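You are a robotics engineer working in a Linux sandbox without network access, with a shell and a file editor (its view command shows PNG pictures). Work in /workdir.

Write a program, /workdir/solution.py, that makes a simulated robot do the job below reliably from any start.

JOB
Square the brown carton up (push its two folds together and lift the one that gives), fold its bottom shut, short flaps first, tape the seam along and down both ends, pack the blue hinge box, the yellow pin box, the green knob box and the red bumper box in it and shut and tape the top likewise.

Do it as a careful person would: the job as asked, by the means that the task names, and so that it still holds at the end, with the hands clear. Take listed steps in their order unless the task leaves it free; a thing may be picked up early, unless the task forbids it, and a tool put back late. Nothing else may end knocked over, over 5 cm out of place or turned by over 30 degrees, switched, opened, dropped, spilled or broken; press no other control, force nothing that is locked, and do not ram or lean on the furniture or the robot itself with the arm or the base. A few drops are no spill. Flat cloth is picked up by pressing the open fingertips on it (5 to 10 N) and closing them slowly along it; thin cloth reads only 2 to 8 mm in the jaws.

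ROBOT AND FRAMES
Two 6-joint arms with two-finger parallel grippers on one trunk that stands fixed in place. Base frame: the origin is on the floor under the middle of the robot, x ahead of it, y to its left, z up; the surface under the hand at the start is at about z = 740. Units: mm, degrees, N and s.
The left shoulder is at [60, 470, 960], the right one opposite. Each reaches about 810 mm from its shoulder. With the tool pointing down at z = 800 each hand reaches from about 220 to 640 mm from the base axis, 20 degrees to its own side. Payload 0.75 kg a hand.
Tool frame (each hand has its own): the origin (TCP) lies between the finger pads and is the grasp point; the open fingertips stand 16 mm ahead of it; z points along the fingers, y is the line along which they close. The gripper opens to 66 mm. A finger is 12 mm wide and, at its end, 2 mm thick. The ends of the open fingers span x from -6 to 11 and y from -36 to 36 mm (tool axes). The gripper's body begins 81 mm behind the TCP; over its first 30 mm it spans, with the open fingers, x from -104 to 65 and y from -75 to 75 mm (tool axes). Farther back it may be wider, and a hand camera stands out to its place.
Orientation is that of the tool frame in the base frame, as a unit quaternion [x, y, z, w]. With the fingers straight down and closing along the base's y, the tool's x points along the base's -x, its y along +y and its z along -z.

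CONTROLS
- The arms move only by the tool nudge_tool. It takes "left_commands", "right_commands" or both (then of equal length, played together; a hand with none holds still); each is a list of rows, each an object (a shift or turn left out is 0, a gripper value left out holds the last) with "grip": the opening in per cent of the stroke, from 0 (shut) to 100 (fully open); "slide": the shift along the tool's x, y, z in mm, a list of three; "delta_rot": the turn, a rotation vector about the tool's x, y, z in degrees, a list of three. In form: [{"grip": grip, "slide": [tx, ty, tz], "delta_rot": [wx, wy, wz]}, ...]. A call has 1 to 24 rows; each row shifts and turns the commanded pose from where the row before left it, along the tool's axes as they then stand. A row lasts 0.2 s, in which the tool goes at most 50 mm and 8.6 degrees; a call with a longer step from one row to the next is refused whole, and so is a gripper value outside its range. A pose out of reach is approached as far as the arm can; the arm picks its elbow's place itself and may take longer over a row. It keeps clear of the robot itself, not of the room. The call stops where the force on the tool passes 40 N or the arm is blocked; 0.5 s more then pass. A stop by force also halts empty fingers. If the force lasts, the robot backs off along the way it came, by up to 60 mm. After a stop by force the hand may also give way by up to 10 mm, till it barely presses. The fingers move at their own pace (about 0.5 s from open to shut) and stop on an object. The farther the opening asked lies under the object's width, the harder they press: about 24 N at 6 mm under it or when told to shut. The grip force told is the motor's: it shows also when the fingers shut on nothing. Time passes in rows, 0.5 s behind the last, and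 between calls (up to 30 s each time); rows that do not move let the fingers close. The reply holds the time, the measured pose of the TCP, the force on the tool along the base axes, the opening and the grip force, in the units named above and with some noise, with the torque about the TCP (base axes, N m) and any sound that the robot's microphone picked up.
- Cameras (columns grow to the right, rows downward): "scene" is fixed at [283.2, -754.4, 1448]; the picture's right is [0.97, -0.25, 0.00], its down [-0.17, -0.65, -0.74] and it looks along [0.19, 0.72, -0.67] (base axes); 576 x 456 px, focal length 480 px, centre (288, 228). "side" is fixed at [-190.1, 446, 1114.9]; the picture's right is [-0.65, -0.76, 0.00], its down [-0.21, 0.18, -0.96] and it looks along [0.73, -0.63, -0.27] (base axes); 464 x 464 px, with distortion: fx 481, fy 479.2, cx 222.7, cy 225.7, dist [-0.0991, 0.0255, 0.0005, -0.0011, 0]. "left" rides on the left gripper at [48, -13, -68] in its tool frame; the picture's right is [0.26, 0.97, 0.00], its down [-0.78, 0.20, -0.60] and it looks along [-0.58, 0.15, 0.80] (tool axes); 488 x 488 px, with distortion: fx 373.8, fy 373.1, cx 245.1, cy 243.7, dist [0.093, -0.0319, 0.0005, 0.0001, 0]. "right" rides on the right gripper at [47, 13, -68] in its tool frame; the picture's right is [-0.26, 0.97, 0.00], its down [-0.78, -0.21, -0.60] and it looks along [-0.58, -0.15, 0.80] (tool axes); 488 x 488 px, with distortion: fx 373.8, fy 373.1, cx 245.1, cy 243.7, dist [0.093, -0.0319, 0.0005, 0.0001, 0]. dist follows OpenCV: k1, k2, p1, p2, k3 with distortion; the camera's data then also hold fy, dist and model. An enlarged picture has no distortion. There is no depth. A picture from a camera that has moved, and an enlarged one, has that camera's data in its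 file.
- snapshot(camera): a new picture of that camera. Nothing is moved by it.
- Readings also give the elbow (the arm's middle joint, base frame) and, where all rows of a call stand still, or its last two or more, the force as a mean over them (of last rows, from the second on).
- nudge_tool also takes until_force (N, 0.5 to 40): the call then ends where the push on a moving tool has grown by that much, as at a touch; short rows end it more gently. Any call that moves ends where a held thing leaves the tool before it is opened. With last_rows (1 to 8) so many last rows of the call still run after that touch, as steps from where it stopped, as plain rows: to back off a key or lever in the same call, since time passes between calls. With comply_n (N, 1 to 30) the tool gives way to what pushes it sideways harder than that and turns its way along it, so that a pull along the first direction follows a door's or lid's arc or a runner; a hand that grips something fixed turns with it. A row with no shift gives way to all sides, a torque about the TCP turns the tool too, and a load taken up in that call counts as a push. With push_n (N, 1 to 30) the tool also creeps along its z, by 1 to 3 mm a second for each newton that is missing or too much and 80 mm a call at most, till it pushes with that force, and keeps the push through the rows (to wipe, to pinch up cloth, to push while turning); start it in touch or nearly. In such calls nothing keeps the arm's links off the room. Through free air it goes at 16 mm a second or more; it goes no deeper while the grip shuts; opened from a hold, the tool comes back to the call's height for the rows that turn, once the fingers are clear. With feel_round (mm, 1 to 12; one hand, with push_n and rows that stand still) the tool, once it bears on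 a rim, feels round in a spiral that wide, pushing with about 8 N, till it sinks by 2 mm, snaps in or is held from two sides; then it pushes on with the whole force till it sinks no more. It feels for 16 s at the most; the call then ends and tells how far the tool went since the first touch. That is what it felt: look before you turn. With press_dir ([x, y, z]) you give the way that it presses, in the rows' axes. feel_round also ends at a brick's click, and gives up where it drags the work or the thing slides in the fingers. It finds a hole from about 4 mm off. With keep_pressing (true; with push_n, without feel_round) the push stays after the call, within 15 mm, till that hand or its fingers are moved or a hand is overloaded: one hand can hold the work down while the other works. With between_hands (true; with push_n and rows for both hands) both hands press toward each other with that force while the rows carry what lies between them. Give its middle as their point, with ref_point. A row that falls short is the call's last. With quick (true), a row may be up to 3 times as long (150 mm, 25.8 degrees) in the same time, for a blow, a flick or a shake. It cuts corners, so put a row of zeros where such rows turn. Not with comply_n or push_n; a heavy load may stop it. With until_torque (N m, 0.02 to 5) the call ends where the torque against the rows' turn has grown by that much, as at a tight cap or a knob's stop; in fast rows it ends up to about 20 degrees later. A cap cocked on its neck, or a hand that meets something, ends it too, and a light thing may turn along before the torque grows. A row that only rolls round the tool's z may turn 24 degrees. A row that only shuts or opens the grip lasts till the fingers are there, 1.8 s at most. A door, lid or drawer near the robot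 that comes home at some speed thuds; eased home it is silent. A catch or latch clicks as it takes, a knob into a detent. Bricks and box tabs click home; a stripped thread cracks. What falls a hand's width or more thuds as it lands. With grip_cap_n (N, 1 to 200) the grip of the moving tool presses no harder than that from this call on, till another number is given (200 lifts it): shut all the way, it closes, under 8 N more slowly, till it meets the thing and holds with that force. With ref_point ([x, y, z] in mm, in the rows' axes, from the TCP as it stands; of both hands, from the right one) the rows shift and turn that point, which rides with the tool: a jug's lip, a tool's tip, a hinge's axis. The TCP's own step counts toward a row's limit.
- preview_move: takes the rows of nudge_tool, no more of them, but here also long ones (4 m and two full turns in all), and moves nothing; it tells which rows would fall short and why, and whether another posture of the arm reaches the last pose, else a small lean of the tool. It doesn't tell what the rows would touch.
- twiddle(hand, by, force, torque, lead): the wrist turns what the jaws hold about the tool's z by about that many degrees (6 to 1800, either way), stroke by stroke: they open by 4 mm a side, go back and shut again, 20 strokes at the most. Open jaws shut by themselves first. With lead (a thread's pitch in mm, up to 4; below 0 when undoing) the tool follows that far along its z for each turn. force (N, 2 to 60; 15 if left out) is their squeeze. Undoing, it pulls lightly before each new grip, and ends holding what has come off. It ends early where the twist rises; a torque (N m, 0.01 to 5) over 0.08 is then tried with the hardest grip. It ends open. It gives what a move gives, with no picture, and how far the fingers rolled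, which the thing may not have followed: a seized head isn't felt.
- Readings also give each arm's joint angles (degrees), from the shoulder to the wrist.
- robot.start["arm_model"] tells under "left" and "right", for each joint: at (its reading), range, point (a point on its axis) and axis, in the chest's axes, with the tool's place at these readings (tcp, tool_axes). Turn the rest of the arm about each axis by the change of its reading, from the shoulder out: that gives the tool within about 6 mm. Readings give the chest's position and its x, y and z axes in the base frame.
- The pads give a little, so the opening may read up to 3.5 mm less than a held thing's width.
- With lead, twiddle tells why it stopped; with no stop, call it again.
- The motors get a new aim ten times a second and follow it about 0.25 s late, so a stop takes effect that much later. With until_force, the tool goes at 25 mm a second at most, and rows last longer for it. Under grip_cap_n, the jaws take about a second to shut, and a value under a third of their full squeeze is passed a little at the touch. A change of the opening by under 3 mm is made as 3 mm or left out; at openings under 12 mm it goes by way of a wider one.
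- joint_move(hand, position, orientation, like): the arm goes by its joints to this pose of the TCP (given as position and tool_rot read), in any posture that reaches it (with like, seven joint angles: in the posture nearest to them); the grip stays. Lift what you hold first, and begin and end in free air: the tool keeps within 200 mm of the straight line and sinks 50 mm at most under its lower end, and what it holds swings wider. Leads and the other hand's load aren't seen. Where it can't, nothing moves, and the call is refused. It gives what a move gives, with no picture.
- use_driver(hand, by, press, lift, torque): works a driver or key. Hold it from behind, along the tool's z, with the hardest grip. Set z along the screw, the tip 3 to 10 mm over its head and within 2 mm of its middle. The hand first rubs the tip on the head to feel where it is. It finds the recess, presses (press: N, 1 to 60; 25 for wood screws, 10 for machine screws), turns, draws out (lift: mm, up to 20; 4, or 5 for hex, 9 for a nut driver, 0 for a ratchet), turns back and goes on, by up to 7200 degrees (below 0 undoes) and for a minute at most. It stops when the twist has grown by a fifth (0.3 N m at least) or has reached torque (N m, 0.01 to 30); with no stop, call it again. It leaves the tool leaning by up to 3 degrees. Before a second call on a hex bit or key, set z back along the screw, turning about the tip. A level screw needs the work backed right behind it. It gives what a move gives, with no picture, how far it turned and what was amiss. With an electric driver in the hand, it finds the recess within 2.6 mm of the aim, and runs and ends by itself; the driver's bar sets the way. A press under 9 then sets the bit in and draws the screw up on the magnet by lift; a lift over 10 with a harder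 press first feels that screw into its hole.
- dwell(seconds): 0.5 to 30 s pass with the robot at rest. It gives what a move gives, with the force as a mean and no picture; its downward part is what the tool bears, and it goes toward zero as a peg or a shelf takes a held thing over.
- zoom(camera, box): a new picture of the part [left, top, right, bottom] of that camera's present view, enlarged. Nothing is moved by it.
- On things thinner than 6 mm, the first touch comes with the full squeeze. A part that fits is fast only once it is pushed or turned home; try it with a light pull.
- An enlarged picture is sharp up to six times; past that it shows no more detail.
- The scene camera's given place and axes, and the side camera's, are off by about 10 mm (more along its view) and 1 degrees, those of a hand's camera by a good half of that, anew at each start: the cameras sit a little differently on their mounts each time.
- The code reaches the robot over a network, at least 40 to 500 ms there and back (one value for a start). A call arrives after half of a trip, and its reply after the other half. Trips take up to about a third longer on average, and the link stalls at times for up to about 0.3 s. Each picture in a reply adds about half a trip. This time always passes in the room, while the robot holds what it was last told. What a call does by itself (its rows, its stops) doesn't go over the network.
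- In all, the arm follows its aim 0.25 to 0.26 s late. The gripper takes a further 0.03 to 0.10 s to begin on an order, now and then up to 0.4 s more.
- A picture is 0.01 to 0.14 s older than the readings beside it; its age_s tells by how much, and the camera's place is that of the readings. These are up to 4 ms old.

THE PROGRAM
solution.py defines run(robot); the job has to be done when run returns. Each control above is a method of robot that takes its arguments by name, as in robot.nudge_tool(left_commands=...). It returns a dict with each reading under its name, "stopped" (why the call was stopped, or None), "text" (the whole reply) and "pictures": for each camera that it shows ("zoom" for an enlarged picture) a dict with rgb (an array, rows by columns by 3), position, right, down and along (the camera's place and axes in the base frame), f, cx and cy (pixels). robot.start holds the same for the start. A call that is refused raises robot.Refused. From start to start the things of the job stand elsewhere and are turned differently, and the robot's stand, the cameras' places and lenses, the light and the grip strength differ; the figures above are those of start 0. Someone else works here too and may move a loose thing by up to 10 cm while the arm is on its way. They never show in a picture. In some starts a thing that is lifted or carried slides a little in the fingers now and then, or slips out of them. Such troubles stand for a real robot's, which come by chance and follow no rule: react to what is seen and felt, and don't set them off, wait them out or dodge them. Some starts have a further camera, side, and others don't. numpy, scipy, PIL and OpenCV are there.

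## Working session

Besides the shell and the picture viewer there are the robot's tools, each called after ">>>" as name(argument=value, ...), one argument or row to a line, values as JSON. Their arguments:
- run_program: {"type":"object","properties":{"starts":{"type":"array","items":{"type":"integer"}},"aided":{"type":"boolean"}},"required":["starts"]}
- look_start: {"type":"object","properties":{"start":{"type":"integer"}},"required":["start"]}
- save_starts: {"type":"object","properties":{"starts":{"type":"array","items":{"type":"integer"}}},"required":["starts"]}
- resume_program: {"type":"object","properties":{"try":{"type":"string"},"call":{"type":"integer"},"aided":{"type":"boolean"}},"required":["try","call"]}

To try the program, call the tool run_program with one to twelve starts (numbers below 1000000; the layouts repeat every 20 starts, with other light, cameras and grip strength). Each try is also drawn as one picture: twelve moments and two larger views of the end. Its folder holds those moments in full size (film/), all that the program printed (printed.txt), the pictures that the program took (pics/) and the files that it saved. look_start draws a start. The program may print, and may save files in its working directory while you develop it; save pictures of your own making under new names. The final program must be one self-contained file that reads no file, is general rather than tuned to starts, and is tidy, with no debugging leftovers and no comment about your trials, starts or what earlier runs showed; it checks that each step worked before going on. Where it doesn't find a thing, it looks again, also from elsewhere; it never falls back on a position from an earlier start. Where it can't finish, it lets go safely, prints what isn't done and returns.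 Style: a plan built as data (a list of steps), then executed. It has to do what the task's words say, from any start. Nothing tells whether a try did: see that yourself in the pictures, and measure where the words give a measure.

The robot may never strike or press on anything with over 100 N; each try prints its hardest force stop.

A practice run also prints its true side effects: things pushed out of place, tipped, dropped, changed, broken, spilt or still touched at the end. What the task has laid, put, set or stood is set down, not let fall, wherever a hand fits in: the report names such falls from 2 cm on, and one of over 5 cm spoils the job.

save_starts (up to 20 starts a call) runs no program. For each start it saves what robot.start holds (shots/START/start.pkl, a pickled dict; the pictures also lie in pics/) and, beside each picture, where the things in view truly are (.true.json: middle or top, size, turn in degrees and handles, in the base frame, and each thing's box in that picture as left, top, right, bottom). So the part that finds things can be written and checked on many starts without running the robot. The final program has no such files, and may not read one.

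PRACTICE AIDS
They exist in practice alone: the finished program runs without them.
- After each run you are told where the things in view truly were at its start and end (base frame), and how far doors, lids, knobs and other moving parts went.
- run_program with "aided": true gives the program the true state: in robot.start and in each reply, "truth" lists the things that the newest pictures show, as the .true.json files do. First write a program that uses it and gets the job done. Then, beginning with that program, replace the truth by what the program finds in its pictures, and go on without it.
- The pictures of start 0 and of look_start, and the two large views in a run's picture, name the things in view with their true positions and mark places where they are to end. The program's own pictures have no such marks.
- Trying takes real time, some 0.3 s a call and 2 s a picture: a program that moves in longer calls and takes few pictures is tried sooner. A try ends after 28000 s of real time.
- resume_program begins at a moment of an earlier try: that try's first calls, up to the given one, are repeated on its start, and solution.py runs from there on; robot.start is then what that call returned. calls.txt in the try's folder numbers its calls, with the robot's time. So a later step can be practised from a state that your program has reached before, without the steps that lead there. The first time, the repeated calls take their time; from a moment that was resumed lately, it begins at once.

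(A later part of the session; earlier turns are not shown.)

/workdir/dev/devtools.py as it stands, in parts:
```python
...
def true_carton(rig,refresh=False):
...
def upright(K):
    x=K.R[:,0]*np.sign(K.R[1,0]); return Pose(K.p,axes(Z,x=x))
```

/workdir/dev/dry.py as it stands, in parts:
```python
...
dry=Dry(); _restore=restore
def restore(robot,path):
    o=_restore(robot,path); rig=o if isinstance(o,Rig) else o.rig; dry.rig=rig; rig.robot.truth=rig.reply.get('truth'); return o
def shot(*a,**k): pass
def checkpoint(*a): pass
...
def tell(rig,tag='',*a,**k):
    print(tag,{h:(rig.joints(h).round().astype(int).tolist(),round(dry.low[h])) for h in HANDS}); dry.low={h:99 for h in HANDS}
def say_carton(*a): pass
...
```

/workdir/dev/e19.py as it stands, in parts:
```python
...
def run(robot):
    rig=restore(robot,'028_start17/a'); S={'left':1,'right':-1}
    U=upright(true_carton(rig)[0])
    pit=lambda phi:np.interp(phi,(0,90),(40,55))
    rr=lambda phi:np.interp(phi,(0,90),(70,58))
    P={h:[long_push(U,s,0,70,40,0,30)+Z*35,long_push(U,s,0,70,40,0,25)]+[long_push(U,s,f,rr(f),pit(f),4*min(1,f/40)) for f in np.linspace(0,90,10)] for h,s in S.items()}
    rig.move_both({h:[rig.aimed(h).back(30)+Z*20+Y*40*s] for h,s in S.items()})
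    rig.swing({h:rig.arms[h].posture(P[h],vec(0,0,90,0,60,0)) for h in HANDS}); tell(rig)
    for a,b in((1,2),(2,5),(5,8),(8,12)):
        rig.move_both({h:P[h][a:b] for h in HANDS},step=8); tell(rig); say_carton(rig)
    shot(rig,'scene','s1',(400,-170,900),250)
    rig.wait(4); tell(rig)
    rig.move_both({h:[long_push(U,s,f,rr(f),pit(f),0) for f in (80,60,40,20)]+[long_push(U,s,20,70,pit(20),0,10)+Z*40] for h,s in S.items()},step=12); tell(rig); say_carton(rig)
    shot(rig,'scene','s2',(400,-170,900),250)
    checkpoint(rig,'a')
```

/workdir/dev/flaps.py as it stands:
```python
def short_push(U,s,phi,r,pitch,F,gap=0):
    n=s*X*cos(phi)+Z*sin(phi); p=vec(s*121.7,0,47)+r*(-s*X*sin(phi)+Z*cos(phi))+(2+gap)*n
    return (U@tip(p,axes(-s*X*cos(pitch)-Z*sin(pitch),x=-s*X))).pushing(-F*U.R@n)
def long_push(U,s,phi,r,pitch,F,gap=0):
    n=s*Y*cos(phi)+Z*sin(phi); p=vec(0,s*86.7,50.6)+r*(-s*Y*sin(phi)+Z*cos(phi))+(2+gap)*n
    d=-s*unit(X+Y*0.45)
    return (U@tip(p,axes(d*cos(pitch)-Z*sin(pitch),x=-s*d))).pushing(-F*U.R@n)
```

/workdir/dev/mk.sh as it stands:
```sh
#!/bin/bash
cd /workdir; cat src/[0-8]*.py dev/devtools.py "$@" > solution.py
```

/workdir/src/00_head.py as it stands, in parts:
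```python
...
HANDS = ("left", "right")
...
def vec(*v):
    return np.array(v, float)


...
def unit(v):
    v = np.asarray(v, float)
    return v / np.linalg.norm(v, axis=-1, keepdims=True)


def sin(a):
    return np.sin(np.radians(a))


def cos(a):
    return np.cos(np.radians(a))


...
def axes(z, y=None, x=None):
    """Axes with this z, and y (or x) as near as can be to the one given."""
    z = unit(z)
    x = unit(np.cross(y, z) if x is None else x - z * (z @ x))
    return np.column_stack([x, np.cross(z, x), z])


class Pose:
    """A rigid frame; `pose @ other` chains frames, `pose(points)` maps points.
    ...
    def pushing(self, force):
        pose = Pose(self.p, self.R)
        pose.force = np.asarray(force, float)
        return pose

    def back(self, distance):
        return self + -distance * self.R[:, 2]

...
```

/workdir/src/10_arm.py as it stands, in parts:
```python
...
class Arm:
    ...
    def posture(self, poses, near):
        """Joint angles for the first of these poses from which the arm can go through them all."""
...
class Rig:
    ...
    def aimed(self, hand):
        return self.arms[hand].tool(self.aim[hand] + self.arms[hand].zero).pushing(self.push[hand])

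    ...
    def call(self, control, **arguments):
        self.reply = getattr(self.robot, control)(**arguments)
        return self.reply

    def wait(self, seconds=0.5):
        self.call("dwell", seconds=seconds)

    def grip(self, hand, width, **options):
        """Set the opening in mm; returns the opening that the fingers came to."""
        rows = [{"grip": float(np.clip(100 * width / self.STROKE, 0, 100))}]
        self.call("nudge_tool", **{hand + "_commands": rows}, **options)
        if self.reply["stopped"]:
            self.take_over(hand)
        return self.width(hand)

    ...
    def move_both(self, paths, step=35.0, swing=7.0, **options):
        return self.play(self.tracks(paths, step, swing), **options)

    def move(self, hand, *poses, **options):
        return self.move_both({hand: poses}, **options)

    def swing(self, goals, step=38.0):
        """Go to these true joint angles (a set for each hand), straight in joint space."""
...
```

>>> resume_program(
  try="028_start17",
  call=53,
  aided=true,
)

```text
start 17: the program ran to its end; ended at 144 s after 14 calls; force stops 0; side effects: none; picture: runs/029_start17/film.png
truly, at the start (base frame, mm): brown carton middle [440.0, -150.0, 742.0], turned -90.0 degrees; blue hinge box middle [395.0, 180.0, 769.0], turned -90.0 degrees; brown carton inside top [395.0, -150.0, 828.0], turned -90.0 degrees; yellow pin box middle [395.0, 65.0, 764.0], turned -90.0 degrees; green knob box middle [485.0, 180.0, 769.0], turned -90.0 degrees; red bumper box middle [485.0, 65.0, 761.0], turned -90.0 degrees; spares board middle [440.0, 125.0, 744.0], turned -90.0 degrees; brown carton left bottom flap middle [350.0, -115.0, 749.0], turned to 0.0 degrees (shut 90.0, open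 0.0); brown carton front bottom flap middle [346.0, -150.0, 742.0], turned to 0.0 degrees (shut 90.0, open 0.0); brown carton left wall middle [440.0, -115.0, 749.0], turned to 2.0 degrees (shut 90.0, open 0.0); brown carton back bottom flap middle [346.0, -320.0, 752.0], turned to 0.0 degrees (shut 90.0, open 0.0); brown carton back wall middle [440.0, -320.0, 752.0], turned to 178.0 degrees (shut 90.0, open 0.0); brown carton right bottom flap middle [350.0, -355.0, 745.0], turned to -0.0 degrees (shut 90.0, open 0.0); brown carton left top flap middle [530.0, -115.0, 749.0], turned to 0.0 degrees (shut 90.0, open 0.0); brown carton front top flap middle [534.0, -150.0, 742.0], turned to 0.0 degrees (shut 90.0, open 0.0); brown carton right wall middle [440.0, -355.0, 745.0], turned to 2.0 degrees (shut 90.0, open 0.0)
truly, at the end (base frame, mm): brown carton middle [288.0, -176.0, 876.0], turned -85.0 degrees; blue hinge box middle [395.0, 180.0, 769.0], turned -90.0 degrees; brown carton inside top [374.0, -168.0, 921.0], turned -85.0 degrees; yellow pin box middle [395.0, 65.0, 764.0], turned -90.0 degrees; green knob box middle [485.0, 180.0, 769.0], turned -90.0 degrees; red bumper box middle [485.0, 65.0, 761.0], turned -90.0 degrees; brown carton left bottom flap middle [365.0, -93.0, 921.0], turned to 92.5 degrees (shut 90.0, open 0.0); brown carton left wall middle [363.0, -50.0, 876.0], turned to 87.7 degrees (shut 90.0, open 0.0); brown carton back bottom flap middle [461.0, -166.0, 970.0], turned to 0.0 degrees (shut 90.0, open 0.0); brown carton front bottom flap middle [288.0, -176.0, 970.0], turned to 0.1 degrees (shut 90.0, open 0.0); brown carton left top flap middle [363.0, -50.0, 787.0], turned to 0.0 degrees (shut 90.0, open 0.0); brown carton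 back wall middle [461.0, -166.0, 876.0], turned to 92.3 degrees (shut 90.0, open 0.0); brown carton right bottom flap middle [383.0, -250.0, 930.0], turned to 81.6 degrees (shut 90.0, open 0.0); brown carton back top flap middle [461.0, -166.0, 783.0], turned to -0.3 degrees (shut 90.0, open 0.0); brown carton front top flap middle [288.0, -176.0, 783.0], turned to 1.2 degrees (shut 90.0, open 0.0); spares board middle [440.0, 125.0, 744.0], turned -90.0 degrees
truly, parts that move: brown carton left bottom flap turns from 90 (shut) to 0 (open) degrees: 0 at the start, 0 to 135.8 on the way, 92.5 at the end; brown carton front bottom flap turns from 90 (shut) to 0 (open) degrees: 0 at the start, 0 to 0.1 on the way, 0.1 at the end; brown carton left wall turns from 90 (shut) to 0 (open) degrees: 2 at the start, 2 to 88.4 on the way, 87.7 at the end; brown carton back bottom flap turns from 90 (shut) to 0 (open) degrees: 0 at the start, 0 to 0 on the way, 0 at the end; brown carton back wall turns from 90 (shut) to 0 (open) degrees: 178 at the start, 91.6 to 178 on the way, 92.3 at the end; brown carton right bottom flap turns from 90 (shut) to 0 (open) degrees: -0 at the start, -0 to 137.7 on the way, 81.6 at the end; brown carton left top flap turns from 90 (shut) to 0 (open) degrees: 0 at the start, 0 to 0 on the way, 0 at the end; brown carton front top flap turns from 90 (shut) to 0 (open) degrees: 0 at the start, 0 to 2.1 on the way, 1.2 at the end
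#44  L[424,13,992] e[43,24,-4] F[1,-1,3] w0 R[374,-157,1158] e[-14,180,161] F[-8,-7,-8] w0 | carton [298,-173,876] y-89.0 t90 ft2 lb80 rb82 rw88
#45  L[417,-33,963] e[35,33,-26] F[-5,6,1] w0 R[371,-116,1122] e[-15,166,134] F[1,0,3] w0 | carton [298,-173,876] y-89.0 t90 ft2 lb80 rb82 rw88
     K [ 384.5 -174.2  876.3] yaw 91.2 Z [  -0.     0.1 -100. ] th 88.2
#46  L[434,-63,945] e[51,28,-18] F[-5,7,4] w0 R[369,-112,1080] e[-18,145,117] F[-2,-4,-1] w0 | carton [298,-173,876] y-89.0 t90 ft2 lb80 rb82 rw88
     K [ 384.5 -174.2  876.3] yaw 91.2 Z [  -0.     0.1 -100. ] th 88.2
#47  L[453,-79,942] e[70,17,5] F[-6,9,2] w0 R[369,-126,1055] e[-18,126,117] F[3,3,4] w0 | carton [301,-174,876] y-90.0 t90 ft1 lb82 rb82 rw88
     K [ 387.5 -176.2  876.3] yaw 90.2 Z [   0.    0. -100.] th 88.1
#48  L[453,-79,942] e[70,5,42] F[-6,8,2] w0 R[368,-128,1050] e[-18,136,151] F[2,2,2] w0 | carton [301,-174,876] y-90.0 t90 ft1 lb82 rb82 rw88
     K [ 387.5 -176.2  876.3] yaw 90.2 Z [   0.    0. -100.] th 88.1
#50  L[453,-80,942] e[71,4,42] F[-4,6,2] w0 R[368,-128,1050] e[-18,136,151] F[0,0,0] w0 | carton [301,-174,876] y-90.0 t90 ft1 lb82 rb82 rw88
#51  L[367,-22,971] e[-16,65,-92] F[7,-8,-1] w0 R[374,-79,1137] e[-12,182,74] F[-2,-4,0] w0 | carton [288,-176,876] y-85.0 t90 ft1 lb92 rb82 rw88
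     K [ 374.4 -171.   876.3] yaw 95.4 Z [   0.1    0.1 -100. ] th 87.7
CHECKPOINT a 53
```

```bash
cd /workdir; sed -i 's/X+Y\*0.45)/X+Y*(0.45 if s>0 else 0.6))/; s/(0,90),(40,55)/(0,90),(38,45)/' dev/flaps.py dev/e19.py; python3 dev/dry.py dev/e19.py && dev/mk.sh dev/e19.py
```

```text
 {'left': ([-75, 34, 56, 12, 41, -16], 18), 'right': ([16, 46, 35, 51, 107, 86], 19)}
 {'left': ([-74, 35, 62, 13, 35, -17], 35), 'right': ([17, 44, 47, 49, 102, 79], 21)}
 {'left': ([-69, 38, 57, 6, 35, -8], 32), 'right': ([18, 32, 69, 48, 94, 72], 26)}
 {'left': ([-67, 43, 52, 2, 37, -3], 27), 'right': ([19, 27, 80, 47, 88, 69], 34)}
 {'left': ([-66, 47, 49, 1, 38, -2], 23), 'right': ([21, 27, 86, 45, 81, 65], 40)}
 {'left': ([-66, 47, 49, 1, 38, -2], 99), 'right': ([21, 27, 86, 45, 81, 65], 99)}
 {'left': ([-70, 37, 50, 6, 43, -8], 24), 'right': ([18, 33, 59, 49, 100, 79], 27)}
```

>>> resume_program(
  try="028_start17",
  call=53,
  aided=true,
)

```text
start 17: the program ran to its end; ended at 146 s after 12 calls; force stops 1, the hardest at 42 N; side effects: spares carton back bottom is still touched; spares carton front bottom is still touched; picture: runs/030_start17/film.png
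truly, at the start (base frame, mm): brown carton middle [440.0, -150.0, 742.0], turned -90.0 degrees; blue hinge box middle [395.0, 180.0, 769.0], turned -90.0 degrees; brown carton inside top [395.0, -150.0, 828.0], turned -90.0 degrees; yellow pin box middle [395.0, 65.0, 764.0], turned -90.0 degrees; green knob box middle [485.0, 180.0, 769.0], turned -90.0 degrees; red bumper box middle [485.0, 65.0, 761.0], turned -90.0 degrees; spares board middle [440.0, 125.0, 744.0], turned -90.0 degrees; brown carton left bottom flap middle [350.0, -115.0, 749.0], turned to 0.0 degrees (shut 90.0, open 0.0); brown carton front bottom flap middle [346.0, -150.0, 742.0], turned to 0.0 degrees (shut 90.0, open 0.0); brown carton left wall middle [440.0, -115.0, 749.0], turned to 2.0 degrees (shut 90.0, open 0.0); brown carton back bottom flap middle [346.0, -320.0, 752.0], turned to 0.0 degrees (shut 90.0, open 0.0); brown carton back wall middle [440.0, -320.0, 752.0], turned to 178.0 degrees (shut 90.0, open 0.0); brown carton right bottom flap middle [350.0, -355.0, 745.0], turned to -0.0 degrees (shut 90.0, open 0.0); brown carton left top flap middle [530.0, -115.0, 749.0], turned to 0.0 degrees (shut 90.0, open 0.0); brown carton front top flap middle [534.0, -150.0, 742.0], turned to 0.0 degrees (shut 90.0, open 0.0); brown carton right wall middle [440.0, -355.0, 745.0], turned to 2.0 degrees (shut 90.0, open 0.0)
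truly, at the end (base frame, mm): brown carton middle [297.0, -168.0, 937.0], turned -90.0 degrees; blue hinge box middle [395.0, 180.0, 769.0], turned -90.0 degrees; brown carton inside top [385.0, -169.0, 980.0], turned -90.0 degrees; yellow pin box middle [395.0, 65.0, 764.0], turned -90.0 degrees; green knob box middle [485.0, 180.0, 769.0], turned -90.0 degrees; red bumper box middle [485.0, 65.0, 761.0], turned -90.0 degrees; brown carton back bottom flap middle [465.0, -174.0, 1028.0], turned to 10.6 degrees (shut 90.0, open 0.0); brown carton front bottom flap middle [305.0, -170.0, 1031.0], turned to 8.5 degrees (shut 90.0, open 0.0); brown carton back wall middle [471.0, -172.0, 934.0], turned to 91.0 degrees (shut 90.0, open 0.0); brown carton right bottom flap middle [385.0, -250.0, 987.0], turned to 81.9 degrees (shut 90.0, open 0.0); brown carton left bottom flap middle [385.0, -92.0, 992.0], turned to 80.1 degrees (shut 90.0, open 0.0); brown carton right wall middle [384.0, -292.0, 933.0], turned to 89.0 degrees (shut 90.0, open 0.0); brown carton left wall middle [385.0, -48.0, 938.0], turned to 89.0 degrees (shut 90.0, open 0.0); brown carton back top flap middle [470.0, -170.0, 841.0], turned to -1.0 degrees (shut 90.0, open 0.0); brown carton front top flap middle [297.0, -166.0, 843.0], turned to 1.4 degrees (shut 90.0, open 0.0); brown carton right top flap middle [382.0, -290.0, 843.0], turned to 0.0 degrees (shut 90.0, open 0.0)
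truly, parts that move: brown carton left bottom flap turns from 90 (shut) to 0 (open) degrees: 0 at the start, 0 to 81.3 on the way, 80.1 at the end; brown carton front bottom flap turns from 90 (shut) to 0 (open) degrees: 0 at the start, 0 to 14.7 on the way, 8.5 at the end; brown carton left wall turns from 90 (shut) to 0 (open) degrees: 2 at the start, 2 to 89.7 on the way, 89 at the end; brown carton back bottom flap turns from 90 (shut) to 0 (open) degrees: 0 at the start, 0 to 17.6 on the way, 10.6 at the end; brown carton back wall turns from 90 (shut) to 0 (open) degrees: 178 at the start, 90.3 to 178 on the way, 91 at the end; brown carton right bottom flap turns from 90 (shut) to 0 (open) degrees: -0 at the start, -0 to 82.5 on the way, 81.9 at the end; brown carton left top flap turns from 90 (shut) to 0 (open) degrees: 0 at the start, 0 to 0 on the way, 0 at the end; brown carton front top flap turns from 90 (shut) to 0 (open) degrees: 0 at the start, 0 to 5 on the way, 1.4 at the end
#56  L[261,-168,1045] e[-1,-1,1] F[1,-1,3] w0 R[511,-184,1042] e[0,-1,2] F[-15,-5,-4] w0 | carton [298,-173,876] y-89.0 t90 ft2 lb80 rb82 rw88
#57  L[265,-168,1011] e[-1,-1,2] F[0,0,3] w0 R[506,-184,1004] e[1,0,-1] F[18,5,1] w0 | carton [298,-173,876] y-89.0 t90 ft2 lb80 rb82 rw88
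     K [ 384.5 -174.2  876.3] yaw 91.2 Z [   0.    -0.1 -100. ] th 88.2
#58  L[300,-172,1008] e[-14,-6,4] F[-10,12,-1] w0 R[463,-189,1002] e[5,-4,3] F[16,4,2] w0 | carton [297,-180,876] y-89.0 t90 bb13 fb10 lb80 rb82 rw89
     K [ 383.8 -179.   876.3] yaw 91.2 Z [   0.    -0.1 -100. ] th 89.3
#59  L[294,-185,997] e[-47,-19,15] F[-16,11,7] w0 R[448,-193,997] e[16,-8,19] F[23,3,13] w0 | carton [287,-186,876] y-88.0 t90 bb17 bt-4 fb15 ft5 lb81 rb82 rw90
     K [ 374.  -183.   876.3] yaw 92.3 Z [   0.    -0.1 -100. ] th 89.7
   #60 stopped: stopped in row 7 (right hand): the force on the tool passed its limit at 42 N (the readings are from after the stop); the commanded pose is now the measured one
#60  L[287,-195,977] e[0,0,0] F[3,-12,4] w0 R[448,-194,997] e[0,0,0] F[-3,-2,0] w0 | carton [290,-187,876] y-88.0 t90 bb18 bt-2 fb12 ft3 lb81 rb82 rw90
     K [ 376.5 -184.   876.3] yaw 92.2 Z [  -0.    -0.1 -100. ] th 89.7
#62  L[285,-195,977] e[-2,-1,0] F[1,-9,3] w0 R[449,-195,997] e[0,0,0] F[-3,-1,0] w0 | carton [290,-187,876] y-88.0 t90 bb18 bt-2 fb11 ft3 lb81 rb82 rw90
#63  L[300,-167,1065] e[-6,0,16] F[0,-1,-5] w0 R[467,-186,1055] e[1,-1,11] F[-10,-4,-4] w0 | carton [298,-168,935] y-90.0 t90 bb11 fb9 ft1 lb80 rb82 rw89
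     K [ 385.2 -170.   934.5] yaw 89.7 Z [  -0.8    2.  -100. ] th 89.0
CHECKPOINT a 65
```

```bash
cd /workdir
cat dev/flaps.py > dev/e20.py; cat >> dev/e20.py <<'E'
def run(robot):
    rig=restore(robot,'028_start17/a'); S={'left':1,'right':-1}
    U=upright(true_carton(rig)[0])
    pit=lambda phi:np.interp(phi,(0,135,170),(40,68,85))
    def go(a,b,r=55): rig.move('right',*[short_push(U,-1,f,r,pit(f),3*(f>90)*(b>a)) for f in np.linspace(a,b,6)],step=12)
    go(65,125); tell(rig,'',['right']); rig.wait(30); rig.wait(30); go(125,65); tell(rig,'60s',['right'])
    for i in range(4): go(65,130); rig.wait(2); go(130,65)
    tell(rig,'cycles',['right'])
    go(65,146); tell(rig,'',['right']); rig.wait(1); go(146,65); tell(rig,'1s',['right'])
    go(65,146); tell(rig,'',['right']); rig.wait(8); go(146,65); tell(rig,'8s',['right'])
    go(65,165); tell(rig,'',['right']); rig.wait(8); go(165,65); tell(rig,'8s',['right'])
E
python3 dev/dry.py dev/e20.py && dev/mk.sh dev/e20.py
```

```text
 {'left': ([-53, 46, 26, 159, -77, 35], 99), 'right': ([22, 8, 115, 29, 53, 94], 53)}
60s {'left': ([-53, 46, 26, 159, -77, 35], 99), 'right': ([16, 3, 114, 42, 60, 84], 63)}
cycles {'left': ([-53, 46, 26, 159, -77, 35], 99), 'right': ([16, 3, 114, 42, 60, 84], 62)}
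 {'left': ([-53, 46, 26, 159, -77, 35], 99), 'right': ([23, 9, 114, 20, 52, 101], 61)}
1s {'left': ([-53, 46, 26, 159, -77, 35], 99), 'right': ([16, 3, 114, 42, 60, 84], 61)}
 {'left': ([-53, 46, 26, 159, -77, 35], 99), 'right': ([23, 9, 114, 20, 52, 101], 61)}
8s {'left': ([-53, 46, 26, 159, -77, 35], 99), 'right': ([16, 3, 114, 42, 60, 84], 61)}
 {'left': ([-53, 46, 26, 159, -77, 35], 99), 'right': ([26, 10, 112, 8, 55, 110], 60)}
8s {'left': ([-53, 46, 26, 159, -77, 35], 99), 'right': ([16, 3, 114, 42, 60, 84], 60)}
```

>>> resume_program(
  try="028_start17",
  call=53,
  aided=true,
)

```text
start 17: the program ran to its end; ended at 251 s after 25 calls; force stops 0; side effects: none; picture: runs/031_start17/film.png
truly, at the start (base frame, mm): brown carton middle [440.0, -150.0, 742.0], turned -90.0 degrees; blue hinge box middle [395.0, 180.0, 769.0], turned -90.0 degrees; brown carton inside top [395.0, -150.0, 828.0], turned -90.0 degrees; yellow pin box middle [395.0, 65.0, 764.0], turned -90.0 degrees; green knob box middle [485.0, 180.0, 769.0], turned -90.0 degrees; red bumper box middle [485.0, 65.0, 761.0], turned -90.0 degrees; spares board middle [440.0, 125.0, 744.0], turned -90.0 degrees; brown carton left bottom flap middle [350.0, -115.0, 749.0], turned to 0.0 degrees (shut 90.0, open 0.0); brown carton front bottom flap middle [346.0, -150.0, 742.0], turned to 0.0 degrees (shut 90.0, open 0.0); brown carton left wall middle [440.0, -115.0, 749.0], turned to 2.0 degrees (shut 90.0, open 0.0); brown carton back bottom flap middle [346.0, -320.0, 752.0], turned to 0.0 degrees (shut 90.0, open 0.0); brown carton back wall middle [440.0, -320.0, 752.0], turned to 178.0 degrees (shut 90.0, open 0.0); brown carton right bottom flap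 middle [350.0, -355.0, 745.0], turned to -0.0 degrees (shut 90.0, open 0.0); brown carton left top flap middle [530.0, -115.0, 749.0], turned to 0.0 degrees (shut 90.0, open 0.0); brown carton front top flap middle [534.0, -150.0, 742.0], turned to 0.0 degrees (shut 90.0, open 0.0); brown carton right wall middle [440.0, -355.0, 745.0], turned to 2.0 degrees (shut 90.0, open 0.0)
truly, at the end (base frame, mm): brown carton middle [299.0, -277.0, 876.0], turned -88.0 degrees; blue hinge box middle [395.0, 180.0, 769.0], turned -90.0 degrees; brown carton inside top [386.0, -274.0, 921.0], turned -88.0 degrees; yellow pin box middle [395.0, 65.0, 764.0], turned -90.0 degrees; green knob box middle [485.0, 180.0, 769.0], turned -90.0 degrees; red bumper box middle [485.0, 65.0, 761.0], turned -90.0 degrees; brown carton left bottom flap middle [382.0, -197.0, 934.0], turned to 74.9 degrees (shut 90.0, open 0.0); brown carton back bottom flap middle [473.0, -278.0, 970.0], turned to 0.0 degrees (shut 90.0, open 0.0); brown carton front bottom flap middle [299.0, -277.0, 970.0], turned to 0.1 degrees (shut 90.0, open 0.0); brown carton right bottom flap middle [390.0, -356.0, 922.0], turned to 92.0 degrees (shut 90.0, open 0.0); brown carton back wall middle [473.0, -278.0, 876.0], turned to 92.3 degrees (shut 90.0, open 0.0); brown carton left wall middle [382.0, -155.0, 876.0], turned to 87.7 degrees (shut 90.0, open 0.0); brown carton right wall middle [389.0, -399.0, 876.0], turned to 87.7 degrees (shut 90.0, open 0.0); brown carton back top flap middle [472.0, -278.0, 783.0], turned to 0.2 degrees (shut 90.0, open 0.0); brown carton front top flap middle [299.0, -277.0, 783.0], turned to 0.8 degrees (shut 90.0, open 0.0); brown carton left top flap middle [382.0, -155.0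, 787.0], turned to 0.0 degrees (shut 90.0, open 0.0)
truly, parts that move: brown carton left bottom flap turns from 90 (shut) to 0 (open) degrees: 0 at the start, 0 to 80.1 on the way, 74.9 at the end; brown carton front bottom flap turns from 90 (shut) to 0 (open) degrees: 0 at the start, 0 to 0.1 on the way, 0.1 at the end; brown carton left wall turns from 90 (shut) to 0 (open) degrees: 2 at the start, 2 to 88.2 on the way, 87.7 at the end; brown carton back bottom flap turns from 90 (shut) to 0 (open) degrees: 0 at the start, 0 to 0 on the way, 0 at the end; brown carton back wall turns from 90 (shut) to 0 (open) degrees: 178 at the start, 91.8 to 178 on the way, 92.3 at the end; brown carton right bottom flap turns from 90 (shut) to 0 (open) degrees: -0 at the start, -0 to 122.8 on the way, 92 at the end; brown carton left top flap turns from 90 (shut) to 0 (open) degrees: 0 at the start, 0 to 0 on the way, 0 at the end; brown carton front top flap turns from 90 (shut) to 0 (open) degrees: 0 at the start, 0 to 1.2 on the way, 0.8 at the end
#54  R[384,-261,904] e[-2,-1,-3] F[1,1,4] w0 | carton [298,-201,876] y-89.0 t90 ft1 lb80 rb119 rw88
#57 60s R[383,-258,960] e[-3,1,0] F[1,2,-4] w0 | carton [298,-201,876] y-89.0 t90 ft1 lb80 rb82 rw88
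#69 cycles R[388,-258,963] e[2,1,3] F[5,2,-2] w0 | carton [300,-204,876] y-89.0 t90 lb80 rb82 rw88
#70  R[388,-274,892] e[1,-3,-1] F[-7,-3,1] w0 | carton [300,-226,876] y-90.0 t90 lb80 rb121 rw88
#72 1s R[387,-258,961] e[1,0,2] F[6,3,-2] w0 | carton [300,-228,876] y-90.0 t90 lb80 rb82 rw88
#73  R[387,-274,891] e[1,-3,-2] F[-7,-2,0] w0 | carton [299,-247,876] y-90.0 t90 lb80 rb109 rw88
#75 8s R[388,-257,961] e[2,2,1] F[6,3,0] w0 | carton [299,-247,876] y-90.0 t90 lb80 rb82 rw88
#76  R[387,-289,886] e[0,-4,-1] F[-6,-4,1] w0 | carton [299,-276,876] y-88.0 t90 lb80 rb98 rw88
#78 8s R[387,-258,959] e[0,1,-1] F[3,1,-2] w0 | carton [299,-277,876] y-88.0 t90 lb75 rb92 rw88
```

```bash
cd /workdir; cat dev/flaps.py > dev/e20.py; cat >> dev/e20.py <<'E'
def run(robot):
    rig=restore(robot,'028_start17/a'); S={'left':1,'right':-1}
    U=upright(true_carton(rig)[0])
    pit=lambda phi:np.interp(phi,(0,135,170),(40,68,73))
    def go(a,b,r=60): rig.move_both({h:[short_push(U,s,f,r,pit(f),3*(f>90)*(b>a)) for f in np.linspace(a,b,6)] for h,s in S.items()},step=12)
    go(65,135); tell(rig,'',[]); rig.wait(30); rig.wait(30); go(135,65); tell(rig,'60s',[])
    for i in range(3): go(65,135); rig.wait(2); go(135,65)
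    tell(rig,'cycles',[])
    go(65,146); tell(rig,'',[]); go(146,65); tell(rig,'0s',[])
    go(65,146); rig.wait(8); tell(rig,'',[]); go(146,65); tell(rig,'8s',[])
    checkpoint(rig,'a')
    go(65,160); rig.wait(8); tell(rig,'',[]); go(160,65); tell(rig,'8s',[])
E
python3 dev/dry.py dev/e20.py && dev/mk.sh dev/e20.py
```

```text
 {'left': ([-56, 55, 35, 168, -71, 35], 8), 'right': ([22, 9, 115, 27, 51, 95], 53)}
60s {'left': ([-54, 43, 50, 157, -58, 42], 8), 'right': ([16, 3, 114, 42, 60, 85], 61)}
cycles {'left': ([-54, 43, 50, 157, -58, 42], 8), 'right': ([16, 3, 114, 42, 60, 85], 61)}
 {'left': ([-56, 54, 39, 168, -71, 35], 7), 'right': ([22, 9, 116, 25, 51, 95], 61)}
0s {'left': ([-54, 43, 50, 157, -58, 42], 7), 'right': ([16, 3, 114, 42, 60, 85], 61)}
 {'left': ([-56, 54, 39, 168, -71, 35], 7), 'right': ([22, 9, 116, 25, 51, 95], 61)}
8s {'left': ([-54, 43, 50, 157, -58, 42], 7), 'right': ([16, 3, 114, 42, 60, 85], 61)}
 {'left': ([-56, 52, 43, 169, -70, 35], 6), 'right': ([21, 9, 116, 23, 50, 96], 61)}
8s {'left': ([-54, 43, 50, 157, -58, 42], 6), 'right': ([16, 3, 114, 42, 60, 85], 61)}
```

>>> resume_program(
  try="028_start17",
  call=53,
  aided=true,
)

```text
start 17: the program ran to its end; ended at 250 s after 22 calls; force stops 0; side effects: none; picture: runs/032_start17/film.png
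truly, at the start (base frame, mm): brown carton middle [440.0, -150.0, 742.0], turned -90.0 degrees; blue hinge box middle [395.0, 180.0, 769.0], turned -90.0 degrees; brown carton inside top [395.0, -150.0, 828.0], turned -90.0 degrees; yellow pin box middle [395.0, 65.0, 764.0], turned -90.0 degrees; green knob box middle [485.0, 180.0, 769.0], turned -90.0 degrees; red bumper box middle [485.0, 65.0, 761.0], turned -90.0 degrees; spares board middle [440.0, 125.0, 744.0], turned -90.0 degrees; brown carton left bottom flap middle [350.0, -115.0, 749.0], turned to 0.0 degrees (shut 90.0, open 0.0); brown carton front bottom flap middle [346.0, -150.0, 742.0], turned to 0.0 degrees (shut 90.0, open 0.0); brown carton left wall middle [440.0, -115.0, 749.0], turned to 2.0 degrees (shut 90.0, open 0.0); brown carton back bottom flap middle [346.0, -320.0, 752.0], turned to 0.0 degrees (shut 90.0, open 0.0); brown carton back wall middle [440.0, -320.0, 752.0], turned to 178.0 degrees (shut 90.0, open 0.0); brown carton right bottom flap middle [350.0, -355.0, 745.0], turned to -0.0 degrees (shut 90.0, open 0.0); brown carton left top flap middle [530.0, -115.0, 749.0], turned to 0.0 degrees (shut 90.0, open 0.0); brown carton front top flap middle [534.0, -150.0, 742.0], turned to 0.0 degrees (shut 90.0, open 0.0); brown carton right wall middle [440.0, -355.0, 745.0], turned to 2.0 degrees (shut 90.0, open 0.0)
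truly, at the end (base frame, mm): brown carton middle [293.0, -176.0, 876.0], turned -87.0 degrees; blue hinge box middle [395.0, 180.0, 769.0], turned -90.0 degrees; brown carton inside top [380.0, -170.0, 921.0], turned -87.0 degrees; yellow pin box middle [395.0, 65.0, 764.0], turned -90.0 degrees; green knob box middle [485.0, 180.0, 769.0], turned -90.0 degrees; red bumper box middle [485.0, 65.0, 761.0], turned -90.0 degrees; brown carton left bottom flap middle [374.0, -95.0, 927.0], turned to 84.4 degrees (shut 90.0, open 0.0); brown carton right bottom flap middle [386.0, -252.0, 927.0], turned to 84.5 degrees (shut 90.0, open 0.0); brown carton left wall middle [373.0, -52.0, 876.0], turned to 87.7 degrees (shut 90.0, open 0.0); brown carton right wall middle [387.0, -295.0, 876.0], turned to 87.7 degrees (shut 90.0, open 0.0); brown carton back bottom flap middle [467.0, -172.0, 970.0], turned to 0.0 degrees (shut 90.0, open 0.0); brown carton front bottom flap middle [293.0, -176.0, 970.0], turned to 0.1 degrees (shut 90.0, open 0.0); brown carton back wall middle [467.0, -172.0, 876.0], turned to 92.3 degrees (shut 90.0, open 0.0); brown carton left top flap middle [373.0, -52.0, 787.0], turned to 0.0 degrees (shut 90.0, open 0.0); brown carton right top flap middle [387.0, -295.0, 787.0], turned to -0.0 degrees (shut 90.0, open 0.0); brown carton back top flap middle [467.0, -172.0, 783.0], turned to -0.0 degrees (shut 90.0, open 0.0)
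truly, parts that move: brown carton left bottom flap turns from 90 (shut) to 0 (open) degrees: 0 at the start, 0 to 138.8 on the way, 84.4 at the end; brown carton front bottom flap turns from 90 (shut) to 0 (open) degrees: 0 at the start, 0 to 0.1 on the way, 0.1 at the end; brown carton left wall turns from 90 (shut) to 0 (open) degrees: 2 at the start, 2 to 88.2 on the way, 87.7 at the end; brown carton back bottom flap turns from 90 (shut) to 0 (open) degrees: 0 at the start, 0 to 0 on the way, 0 at the end; brown carton back wall turns from 90 (shut) to 0 (open) degrees: 178 at the start, 91.8 to 178 on the way, 92.3 at the end; brown carton right bottom flap turns from 90 (shut) to 0 (open) degrees: -0 at the start, -0 to 138.9 on the way, 84.5 at the end; brown carton left top flap turns from 90 (shut) to 0 (open) degrees: 0 at the start, 0 to 0 on the way, 0 at the end; brown carton front top flap turns from 90 (shut) to 0 (open) degrees: 0 at the start, 0 to 1.6 on the way, 0.7 at the end
#54  | carton [298,-173,876] y-89.0 t90 ft1 lb138 rb138 rw88
#57 60s | carton [298,-173,876] y-89.0 t90 ft2 lb84 rb84 rw88
#66 cycles | carton [299,-173,876] y-89.0 t90 lb84 rb84 rw88
#67  | carton [297,-173,876] y-88.0 t90 lb139 rb138 rw87
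#68 0s | carton [297,-174,876] y-88.0 t90 lb84 rb84 rw88
#70  | carton [296,-174,876] y-87.0 t90 lb139 rb138 rw87
#71 8s | carton [297,-174,876] y-88.0 t90 lb84 rb84 rw88
CHECKPOINT a 72
#74  | carton [293,-174,876] y-86.0 t90 lb139 rb139 rw87
#75 8s | carton [293,-176,876] y-87.0 t90 lb84 rb84 rw88
```

```bash
cd /workdir
cat > dev/flaps.py <<'E'
def fingertip(p,z,x,finger=0,width=66):
    R=axes(z,x=x); return Pose(p-R@vec(3,finger*(width/2+1),16),R)
def on_flap(out,phi,r,gap=0):
    n=out*cos(phi)+Z*sin(phi); long=abs(out[1])>0.5
    return out*(86.7 if long else 121.7)+Z*(50.6 if long else 47)+r*(Z*cos(phi)-out*sin(phi))+(2+gap)*n,n
def down(heading,pitch): return unit(heading)*cos(pitch)-Z*sin(pitch)
def short_push(U,s,phi,F=0,gap=0):
    p,n=on_flap(s*X,phi,np.interp(phi,(0,90),(65,55)),gap)
    return (U@fingertip(p,down(-s*X,np.interp(phi,(0,135),(40,64))),Z)).pushing(-F*U.R@n)
def near_push(U,phi,F=0,gap=0):
    p,n=on_flap(Y,phi,np.interp(phi,(0,90),(72,58)),gap)
    return (U@fingertip(p+X*15,down(-X-0.6*Y,np.interp(phi,(0,90),(35,42))),-Z)).pushing(-F*U.R@n)
def wedge(U,z): return U@fingertip(vec(0,-35,47+z),down(Y,83),Y)
def far_push(U,phi,F=0,gap=0):
    p,n=on_flap(-Y,phi,np.interp(phi,(0,90),(66,53)),gap)
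    return (U@fingertip(p-X*30,down(X,55),Z,1)).pushing(-F*U.R@n)
def hold(U,x,z=0,F=0,pitch=45): return (U@fingertip(vec(x,0,52.5+z),down(-X,pitch),Z)).pushing(-F*Z)
NORMAL=vec(0,0,90,0,60,0)
E
cat dev/flaps.py > dev/e21.py; cat >> dev/e21.py <<'E'
def run(robot):
    rig=restore(robot,'027_start17/a'); S={'left':1,'right':-1}
    U=upright(true_carton(rig)[0])
    rig.move_both({h:[rig.aimed(h).back(40)+Z*40,rig.aimed(h).back(40)+Z*170] for h in HANDS})
    for h in HANDS: rig.grip(h,0)
    P={h:[short_push(U,s,0,0,30)]+[short_push(U,s,f,4*min(1,f/50)) for f in np.linspace(0,124,14)] for h,s in S.items()}
    rig.swing({h:rig.arms[h].posture(P[h],NORMAL) for h in HANDS})
    rig.move_both(P,step=8); rig.wait(4); tell(rig)
    rig.move_both({h:[short_push(U,s,f) for f in (105,85,60)]+[short_push(U,s,60).back(90)] for h,s in S.items()},step=12); tell(rig); say_carton(rig)
    U=upright(true_carton(rig)[0])
    rig.grip('right',66)
    N=[near_push(U,0,0,25)]+[near_push(U,f,5*min(1,f/50)) for f in np.linspace(0,90,13)]
    rig.move('left',rig.aimed('left')+Y*30-X*60)
    rig.swing({'left':rig.arms['left'].posture(N,NORMAL)})
    rig.move('right',rig.aimed('right')+Z*70)
    rig.swing({'right':rig.arms['right'].posture([wedge(U,130),wedge(U,-16)],NORMAL)}); tell(rig)
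    rig.move('right',wedge(U,35)); rig.move('right',wedge(U,5),step=6); tell(rig)
    rig.move('right',wedge(U,-16).pushing(-4*Z),step=5); tell(rig); say_carton(rig)
    rig.move('left',*N[1:8],step=6); tell(rig); say_carton(rig)
    shot(rig,'scene','s1',(400,-170,950),250)
    rig.move('right',wedge(U,20),wedge(U,130),step=15); tell(rig)
    rig.move('left',*N[8:],near_push(U,90,9),step=6); tell(rig); say_carton(rig)
    U=upright(true_carton(rig)[0])
    F=[far_push(U,0,0,15)+Z*50,far_push(U,0,0,15)]+[far_push(U,f,5*min(1,f/50)) for f in np.linspace(0,90,13)]
    rig.swing({'right':rig.arms['right'].posture(F,NORMAL)})
    rig.move('right',*F[1:],far_push(U,90,12),step=7); tell(rig); say_carton(rig)
    shot(rig,'scene','s2',(400,-170,950),250)
    U=upright(true_carton(rig)[0])
    rig.move('left',rig.aimed('left')+Z*30,rig.aimed('left')+Z*50+Y*70); rig.grip('left',66)
    rig.swing({'left':rig.arms['left'].posture([hold(U,120,90),hold(U,90)],NORMAL)})
    rig.move('left',hold(U,90,15)); rig.move('left',hold(U,90),hold(U,90,0,14),step=6); tell(rig)
    rig.move('right',rig.aimed('right')+Z*20,rig.aimed('right').back(100)+Z*40); tell(rig); say_carton(rig)
    checkpoint(rig,'a')
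E
python3 dev/dry.py dev/e21.py && dev/mk.sh dev/e21.py
```

```text
 {'left': ([-55, 49, 46, -17, 62, -141], 21), 'right': ([20, 8, 116, 34, 52, 89], 24)}
 {'left': ([-49, 28, 63, -28, 60, -132], 22), 'right': ([5, -3, 108, 41, 76, 84], 51)}
 {'left': ([-76, 30, 72, 33, 28, -40], 40), 'right': ([37, 30, 45, 4, 111, 38], 16)}
 {'left': ([-76, 30, 72, 33, 28, -40], 99), 'right': ([37, 29, 71, 4, 86, 36], 24)}
 {'left': ([-76, 30, 72, 33, 28, -40], 99), 'right': ([37, 30, 74, 4, 82, 36], 41)}
 {'left': ([-68, 37, 63, 16, 30, -20], 33), 'right': ([37, 30, 74, 4, 82, 36], 99)}
 {'left': ([-68, 37, 63, 16, 30, -20], 99), 'right': ([37, 30, 45, 4, 111, 38], 16)}
 {'left': ([-67, 42, 61, 13, 30, -17], 28), 'right': ([37, 30, 45, 4, 111, 38], 99)}
 {'left': ([-67, 42, 61, 13, 30, -17], 99), 'right': ([23, 7, 112, 41, 54, 89], 19)}
 {'left': ([-51, 36, 71, -40, 42, -119], 30), 'right': ([23, 7, 112, 41, 54, 89], 99)}
 {'left': ([-51, 36, 71, -40, 42, -119], 99), 'right': ([14, -3, 100, 35, 77, 97], 50)}
```

>>> resume_program(
  try="027_start17",
  call=39,
  aided=true,
)

```text
start 17: the program ran to its end; ended at 169 s after 32 calls; force stops 1, the hardest at 46 N; side effects: spares carton front bottom is still touched; picture: runs/033_start17/film.png
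truly, at the start (base frame, mm): brown carton middle [440.0, -150.0, 742.0], turned -90.0 degrees; blue hinge box middle [395.0, 180.0, 769.0], turned -90.0 degrees; brown carton inside top [395.0, -150.0, 828.0], turned -90.0 degrees; yellow pin box middle [395.0, 65.0, 764.0], turned -90.0 degrees; green knob box middle [485.0, 180.0, 769.0], turned -90.0 degrees; red bumper box middle [485.0, 65.0, 761.0], turned -90.0 degrees; spares board middle [440.0, 125.0, 744.0], turned -90.0 degrees; brown carton left bottom flap middle [350.0, -115.0, 749.0], turned to 0.0 degrees (shut 90.0, open 0.0); brown carton front bottom flap middle [346.0, -150.0, 742.0], turned to 0.0 degrees (shut 90.0, open 0.0); brown carton left wall middle [440.0, -115.0, 749.0], turned to 2.0 degrees (shut 90.0, open 0.0); brown carton back bottom flap middle [346.0, -320.0, 752.0], turned to 0.0 degrees (shut 90.0, open 0.0); brown carton back wall middle [440.0, -320.0, 752.0], turned to 178.0 degrees (shut 90.0, open 0.0); brown carton right bottom flap middle [350.0, -355.0, 745.0], turned to -0.0 degrees (shut 90.0, open 0.0); brown carton left top flap middle [530.0, -115.0, 749.0], turned to 0.0 degrees (shut 90.0, open 0.0); brown carton front top flap middle [534.0, -150.0, 742.0], turned to 0.0 degrees (shut 90.0, open 0.0); brown carton right wall middle [440.0, -355.0, 745.0], turned to 2.0 degrees (shut 90.0, open 0.0)
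truly, at the end (base frame, mm): brown carton middle [244.0, -190.0, 876.0], turned -105.0 degrees; blue hinge box middle [395.0, 180.0, 769.0], turned -90.0 degrees; brown carton inside top [327.0, -212.0, 921.0], turned -105.0 degrees; yellow pin box middle [395.0, 65.0, 764.0], turned -90.0 degrees; green knob box middle [485.0, 180.0, 769.0], turned -90.0 degrees; red bumper box middle [485.0, 65.0, 761.0], turned -90.0 degrees; brown carton left bottom flap middle [349.0, -133.0, 935.0], turned to 73.9 degrees (shut 90.0, open 0.0); brown carton left wall middle [359.0, -93.0, 876.0], turned to 91.0 degrees (shut 90.0, open 0.0); brown carton front bottom flap middle [244.0, -190.0, 970.0], turned to 0.9 degrees (shut 90.0, open 0.0); brown carton back bottom flap middle [411.0, -231.0, 970.0], turned to 1.5 degrees (shut 90.0, open 0.0); brown carton back wall middle [412.0, -231.0, 876.0], turned to 89.0 degrees (shut 90.0, open 0.0); brown carton right bottom flap middle [307.0, -287.0, 932.0], turned to 77.5 degrees (shut 90.0, open 0.0); brown carton left top flap middle [359.0, -92.0, 786.0], turned to -1.3 degrees (shut 90.0, open 0.0); brown carton front top flap middle [240.0, -189.0, 783.0], turned to -4.5 degrees (shut 90.0, open 0.0); brown carton right wall middle [297.0, -328.0, 876.0], turned to 91.0 degrees (shut 90.0, open 0.0); brown carton back top flap middle [413.0, -231.0, 783.0], turned to -1.3 degrees (shut 90.0, open 0.0)
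truly, parts that move: brown carton left bottom flap turns from 90 (shut) to 0 (open) degrees: 0 at the start, 0 to 126.5 on the way, 73.9 at the end; brown carton front bottom flap turns from 90 (shut) to 0 (open) degrees: 0 at the start, -2.2 to 11.5 on the way, 0.9 at the end; brown carton left wall turns from 90 (shut) to 0 (open) degrees: 2 at the start, 2 to 91.2 on the way, 91 at the end; brown carton back bottom flap turns from 90 (shut) to 0 (open) degrees: 0 at the start, 0 to 7.9 on the way, 1.5 at the end; brown carton back wall turns from 90 (shut) to 0 (open) degrees: 178 at the start, 88.8 to 178 on the way, 89 at the end; brown carton right bottom flap turns from 90 (shut) to 0 (open) degrees: -0 at the start, -0 to 132.7 on the way, 77.5 at the end; brown carton left top flap turns from 90 (shut) to 0 (open) degrees: 0 at the start, -1.3 to 0 on the way, -1.3 at the end; brown carton front top flap turns from 90 (shut) to 0 (open) degrees: 0 at the start, -17 to 3 on the way, -4.5 at the end
#47  L[386,-88,911] e[1,-1,4] F[0,-2,5] w0 R[388,-259,904] e[0,-1,-3] F[1,2,4] w0 | carton [298,-174,876] y-89.0 t90 ft2 lb126 rb133 rw88
#48  L[384,-32,1031] e[0,-1,-4] F[9,-11,2] w0 R[390,-315,1035] e[1,-1,1] F[1,1,-5] w0 | carton [298,-174,876] y-89.0 t90 ft2 lb74 rb78 rw88
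     K [ 384.5 -174.8  876.3] yaw 91.2 Z [   0.    0. -100.] th 88.3
#53  L[263,-154,1012] e[-2,-1,2] F[-1,8,0] w0 R[424,-173,1070] e[-1,1,1] F[-11,-8,-6] w66 | carton [263,-190,874] y-83.0 t80 ft2 lb74 rb78 rw88
#55  L[262,-154,1013] e[-2,-2,2] F[-2,7,2] w0 R[424,-174,945] e[-1,0,2] F[1,0,4] w66 | carton [241,-188,876] y-89.0 t85 bb1 ft2 lb74 rb78 rw88
#56  L[263,-155,1013] e[-1,-2,3] F[-1,6,1] w0 R[425,-173,926] e[0,1,3] F[3,1,11] w66 | carton [235,-188,875] y-89.0 t90 bb4 fb-2 lb74 rb78 rw88
     K [ 322.1 -189.   875.7] yaw 90.8 Z [   0.7    0.  -100. ] th 88.5
#57  L[307,-164,1003] e[-29,-12,17] F[-14,12,10] w0 R[431,-179,924] e[6,-5,1] F[2,-2,7] w66 | carton [245,-197,872] y-90.0 t89 bb7 bt7 fb10 lb74 rb78 rw90
     K [ 332.  -196.2  874.3] yaw 90.0 Z [   2.2    0.  -100. ] th 90.3
#59  L[323,-159,1000] e[-14,-7,14] F[-10,7,8] w0 R[424,-175,1070] e[-1,-1,1] F[-10,-8,-6] w66 | carton [257,-193,873] y-93.0 t89 bt9 fb10 ft-11 lb74 rb78 rw90
#60  L[334,-165,996] e[-16,-13,54] F[-10,13,34] w0 R[424,-174,1071] e[0,0,2] F[-8,-8,-5] w66 | carton [265,-195,872] y-93.0 t89 bt14 fb10 ft-17 lb74 rb78 rt1 rw90
     K [ 352.2 -199.   873.6] yaw 87.1 Z [   1.3   -0.1 -100. ] th 90.3
   #63 stopped: stopped in row 12 (right hand): the force on the tool passed its limit at 46 N (the readings are from after the stop); the commanded pose is now the measured one
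#63  L[324,-169,983] e[-26,-17,41] F[2,-6,4] w0 R[371,-251,962] e[0,0,0] F[-2,-1,0] w66 | carton [242,-193,872] y-103.0 t89 bb6 bt-2 fb11 ft-17 lb75 lt-1 rb80 rt1 rw90
     K [ 327.  -212.4  874.3] yaw 76.7 Z [   2.2   -0.5 -100. ] th 90.4
#69  L[323,-127,965] e[-28,-15,29] F[-1,1,3] w66 R[371,-252,963] e[1,-1,1] F[-1,-2,0] w66 | carton [243,-191,876] y-105.0 t90 bb2 bt-2 fb1 ft-5 lb74 lt-1 rb78 rt1 rw91
#70  L[323,-127,965] e[-28,-15,29] F[0,1,3] w66 R[358,-308,1086] e[-2,1,4] F[0,0,-5] w66 | carton [244,-190,876] y-105.0 t90 bb2 bt-1 ft-4 lb74 lt-1 rb78 rt1 rw91
     K [ 328.  -210.5  876.3] yaw 75.2 Z [   0.    0. -100.] th 91.0
CHECKPOINT a 71
```

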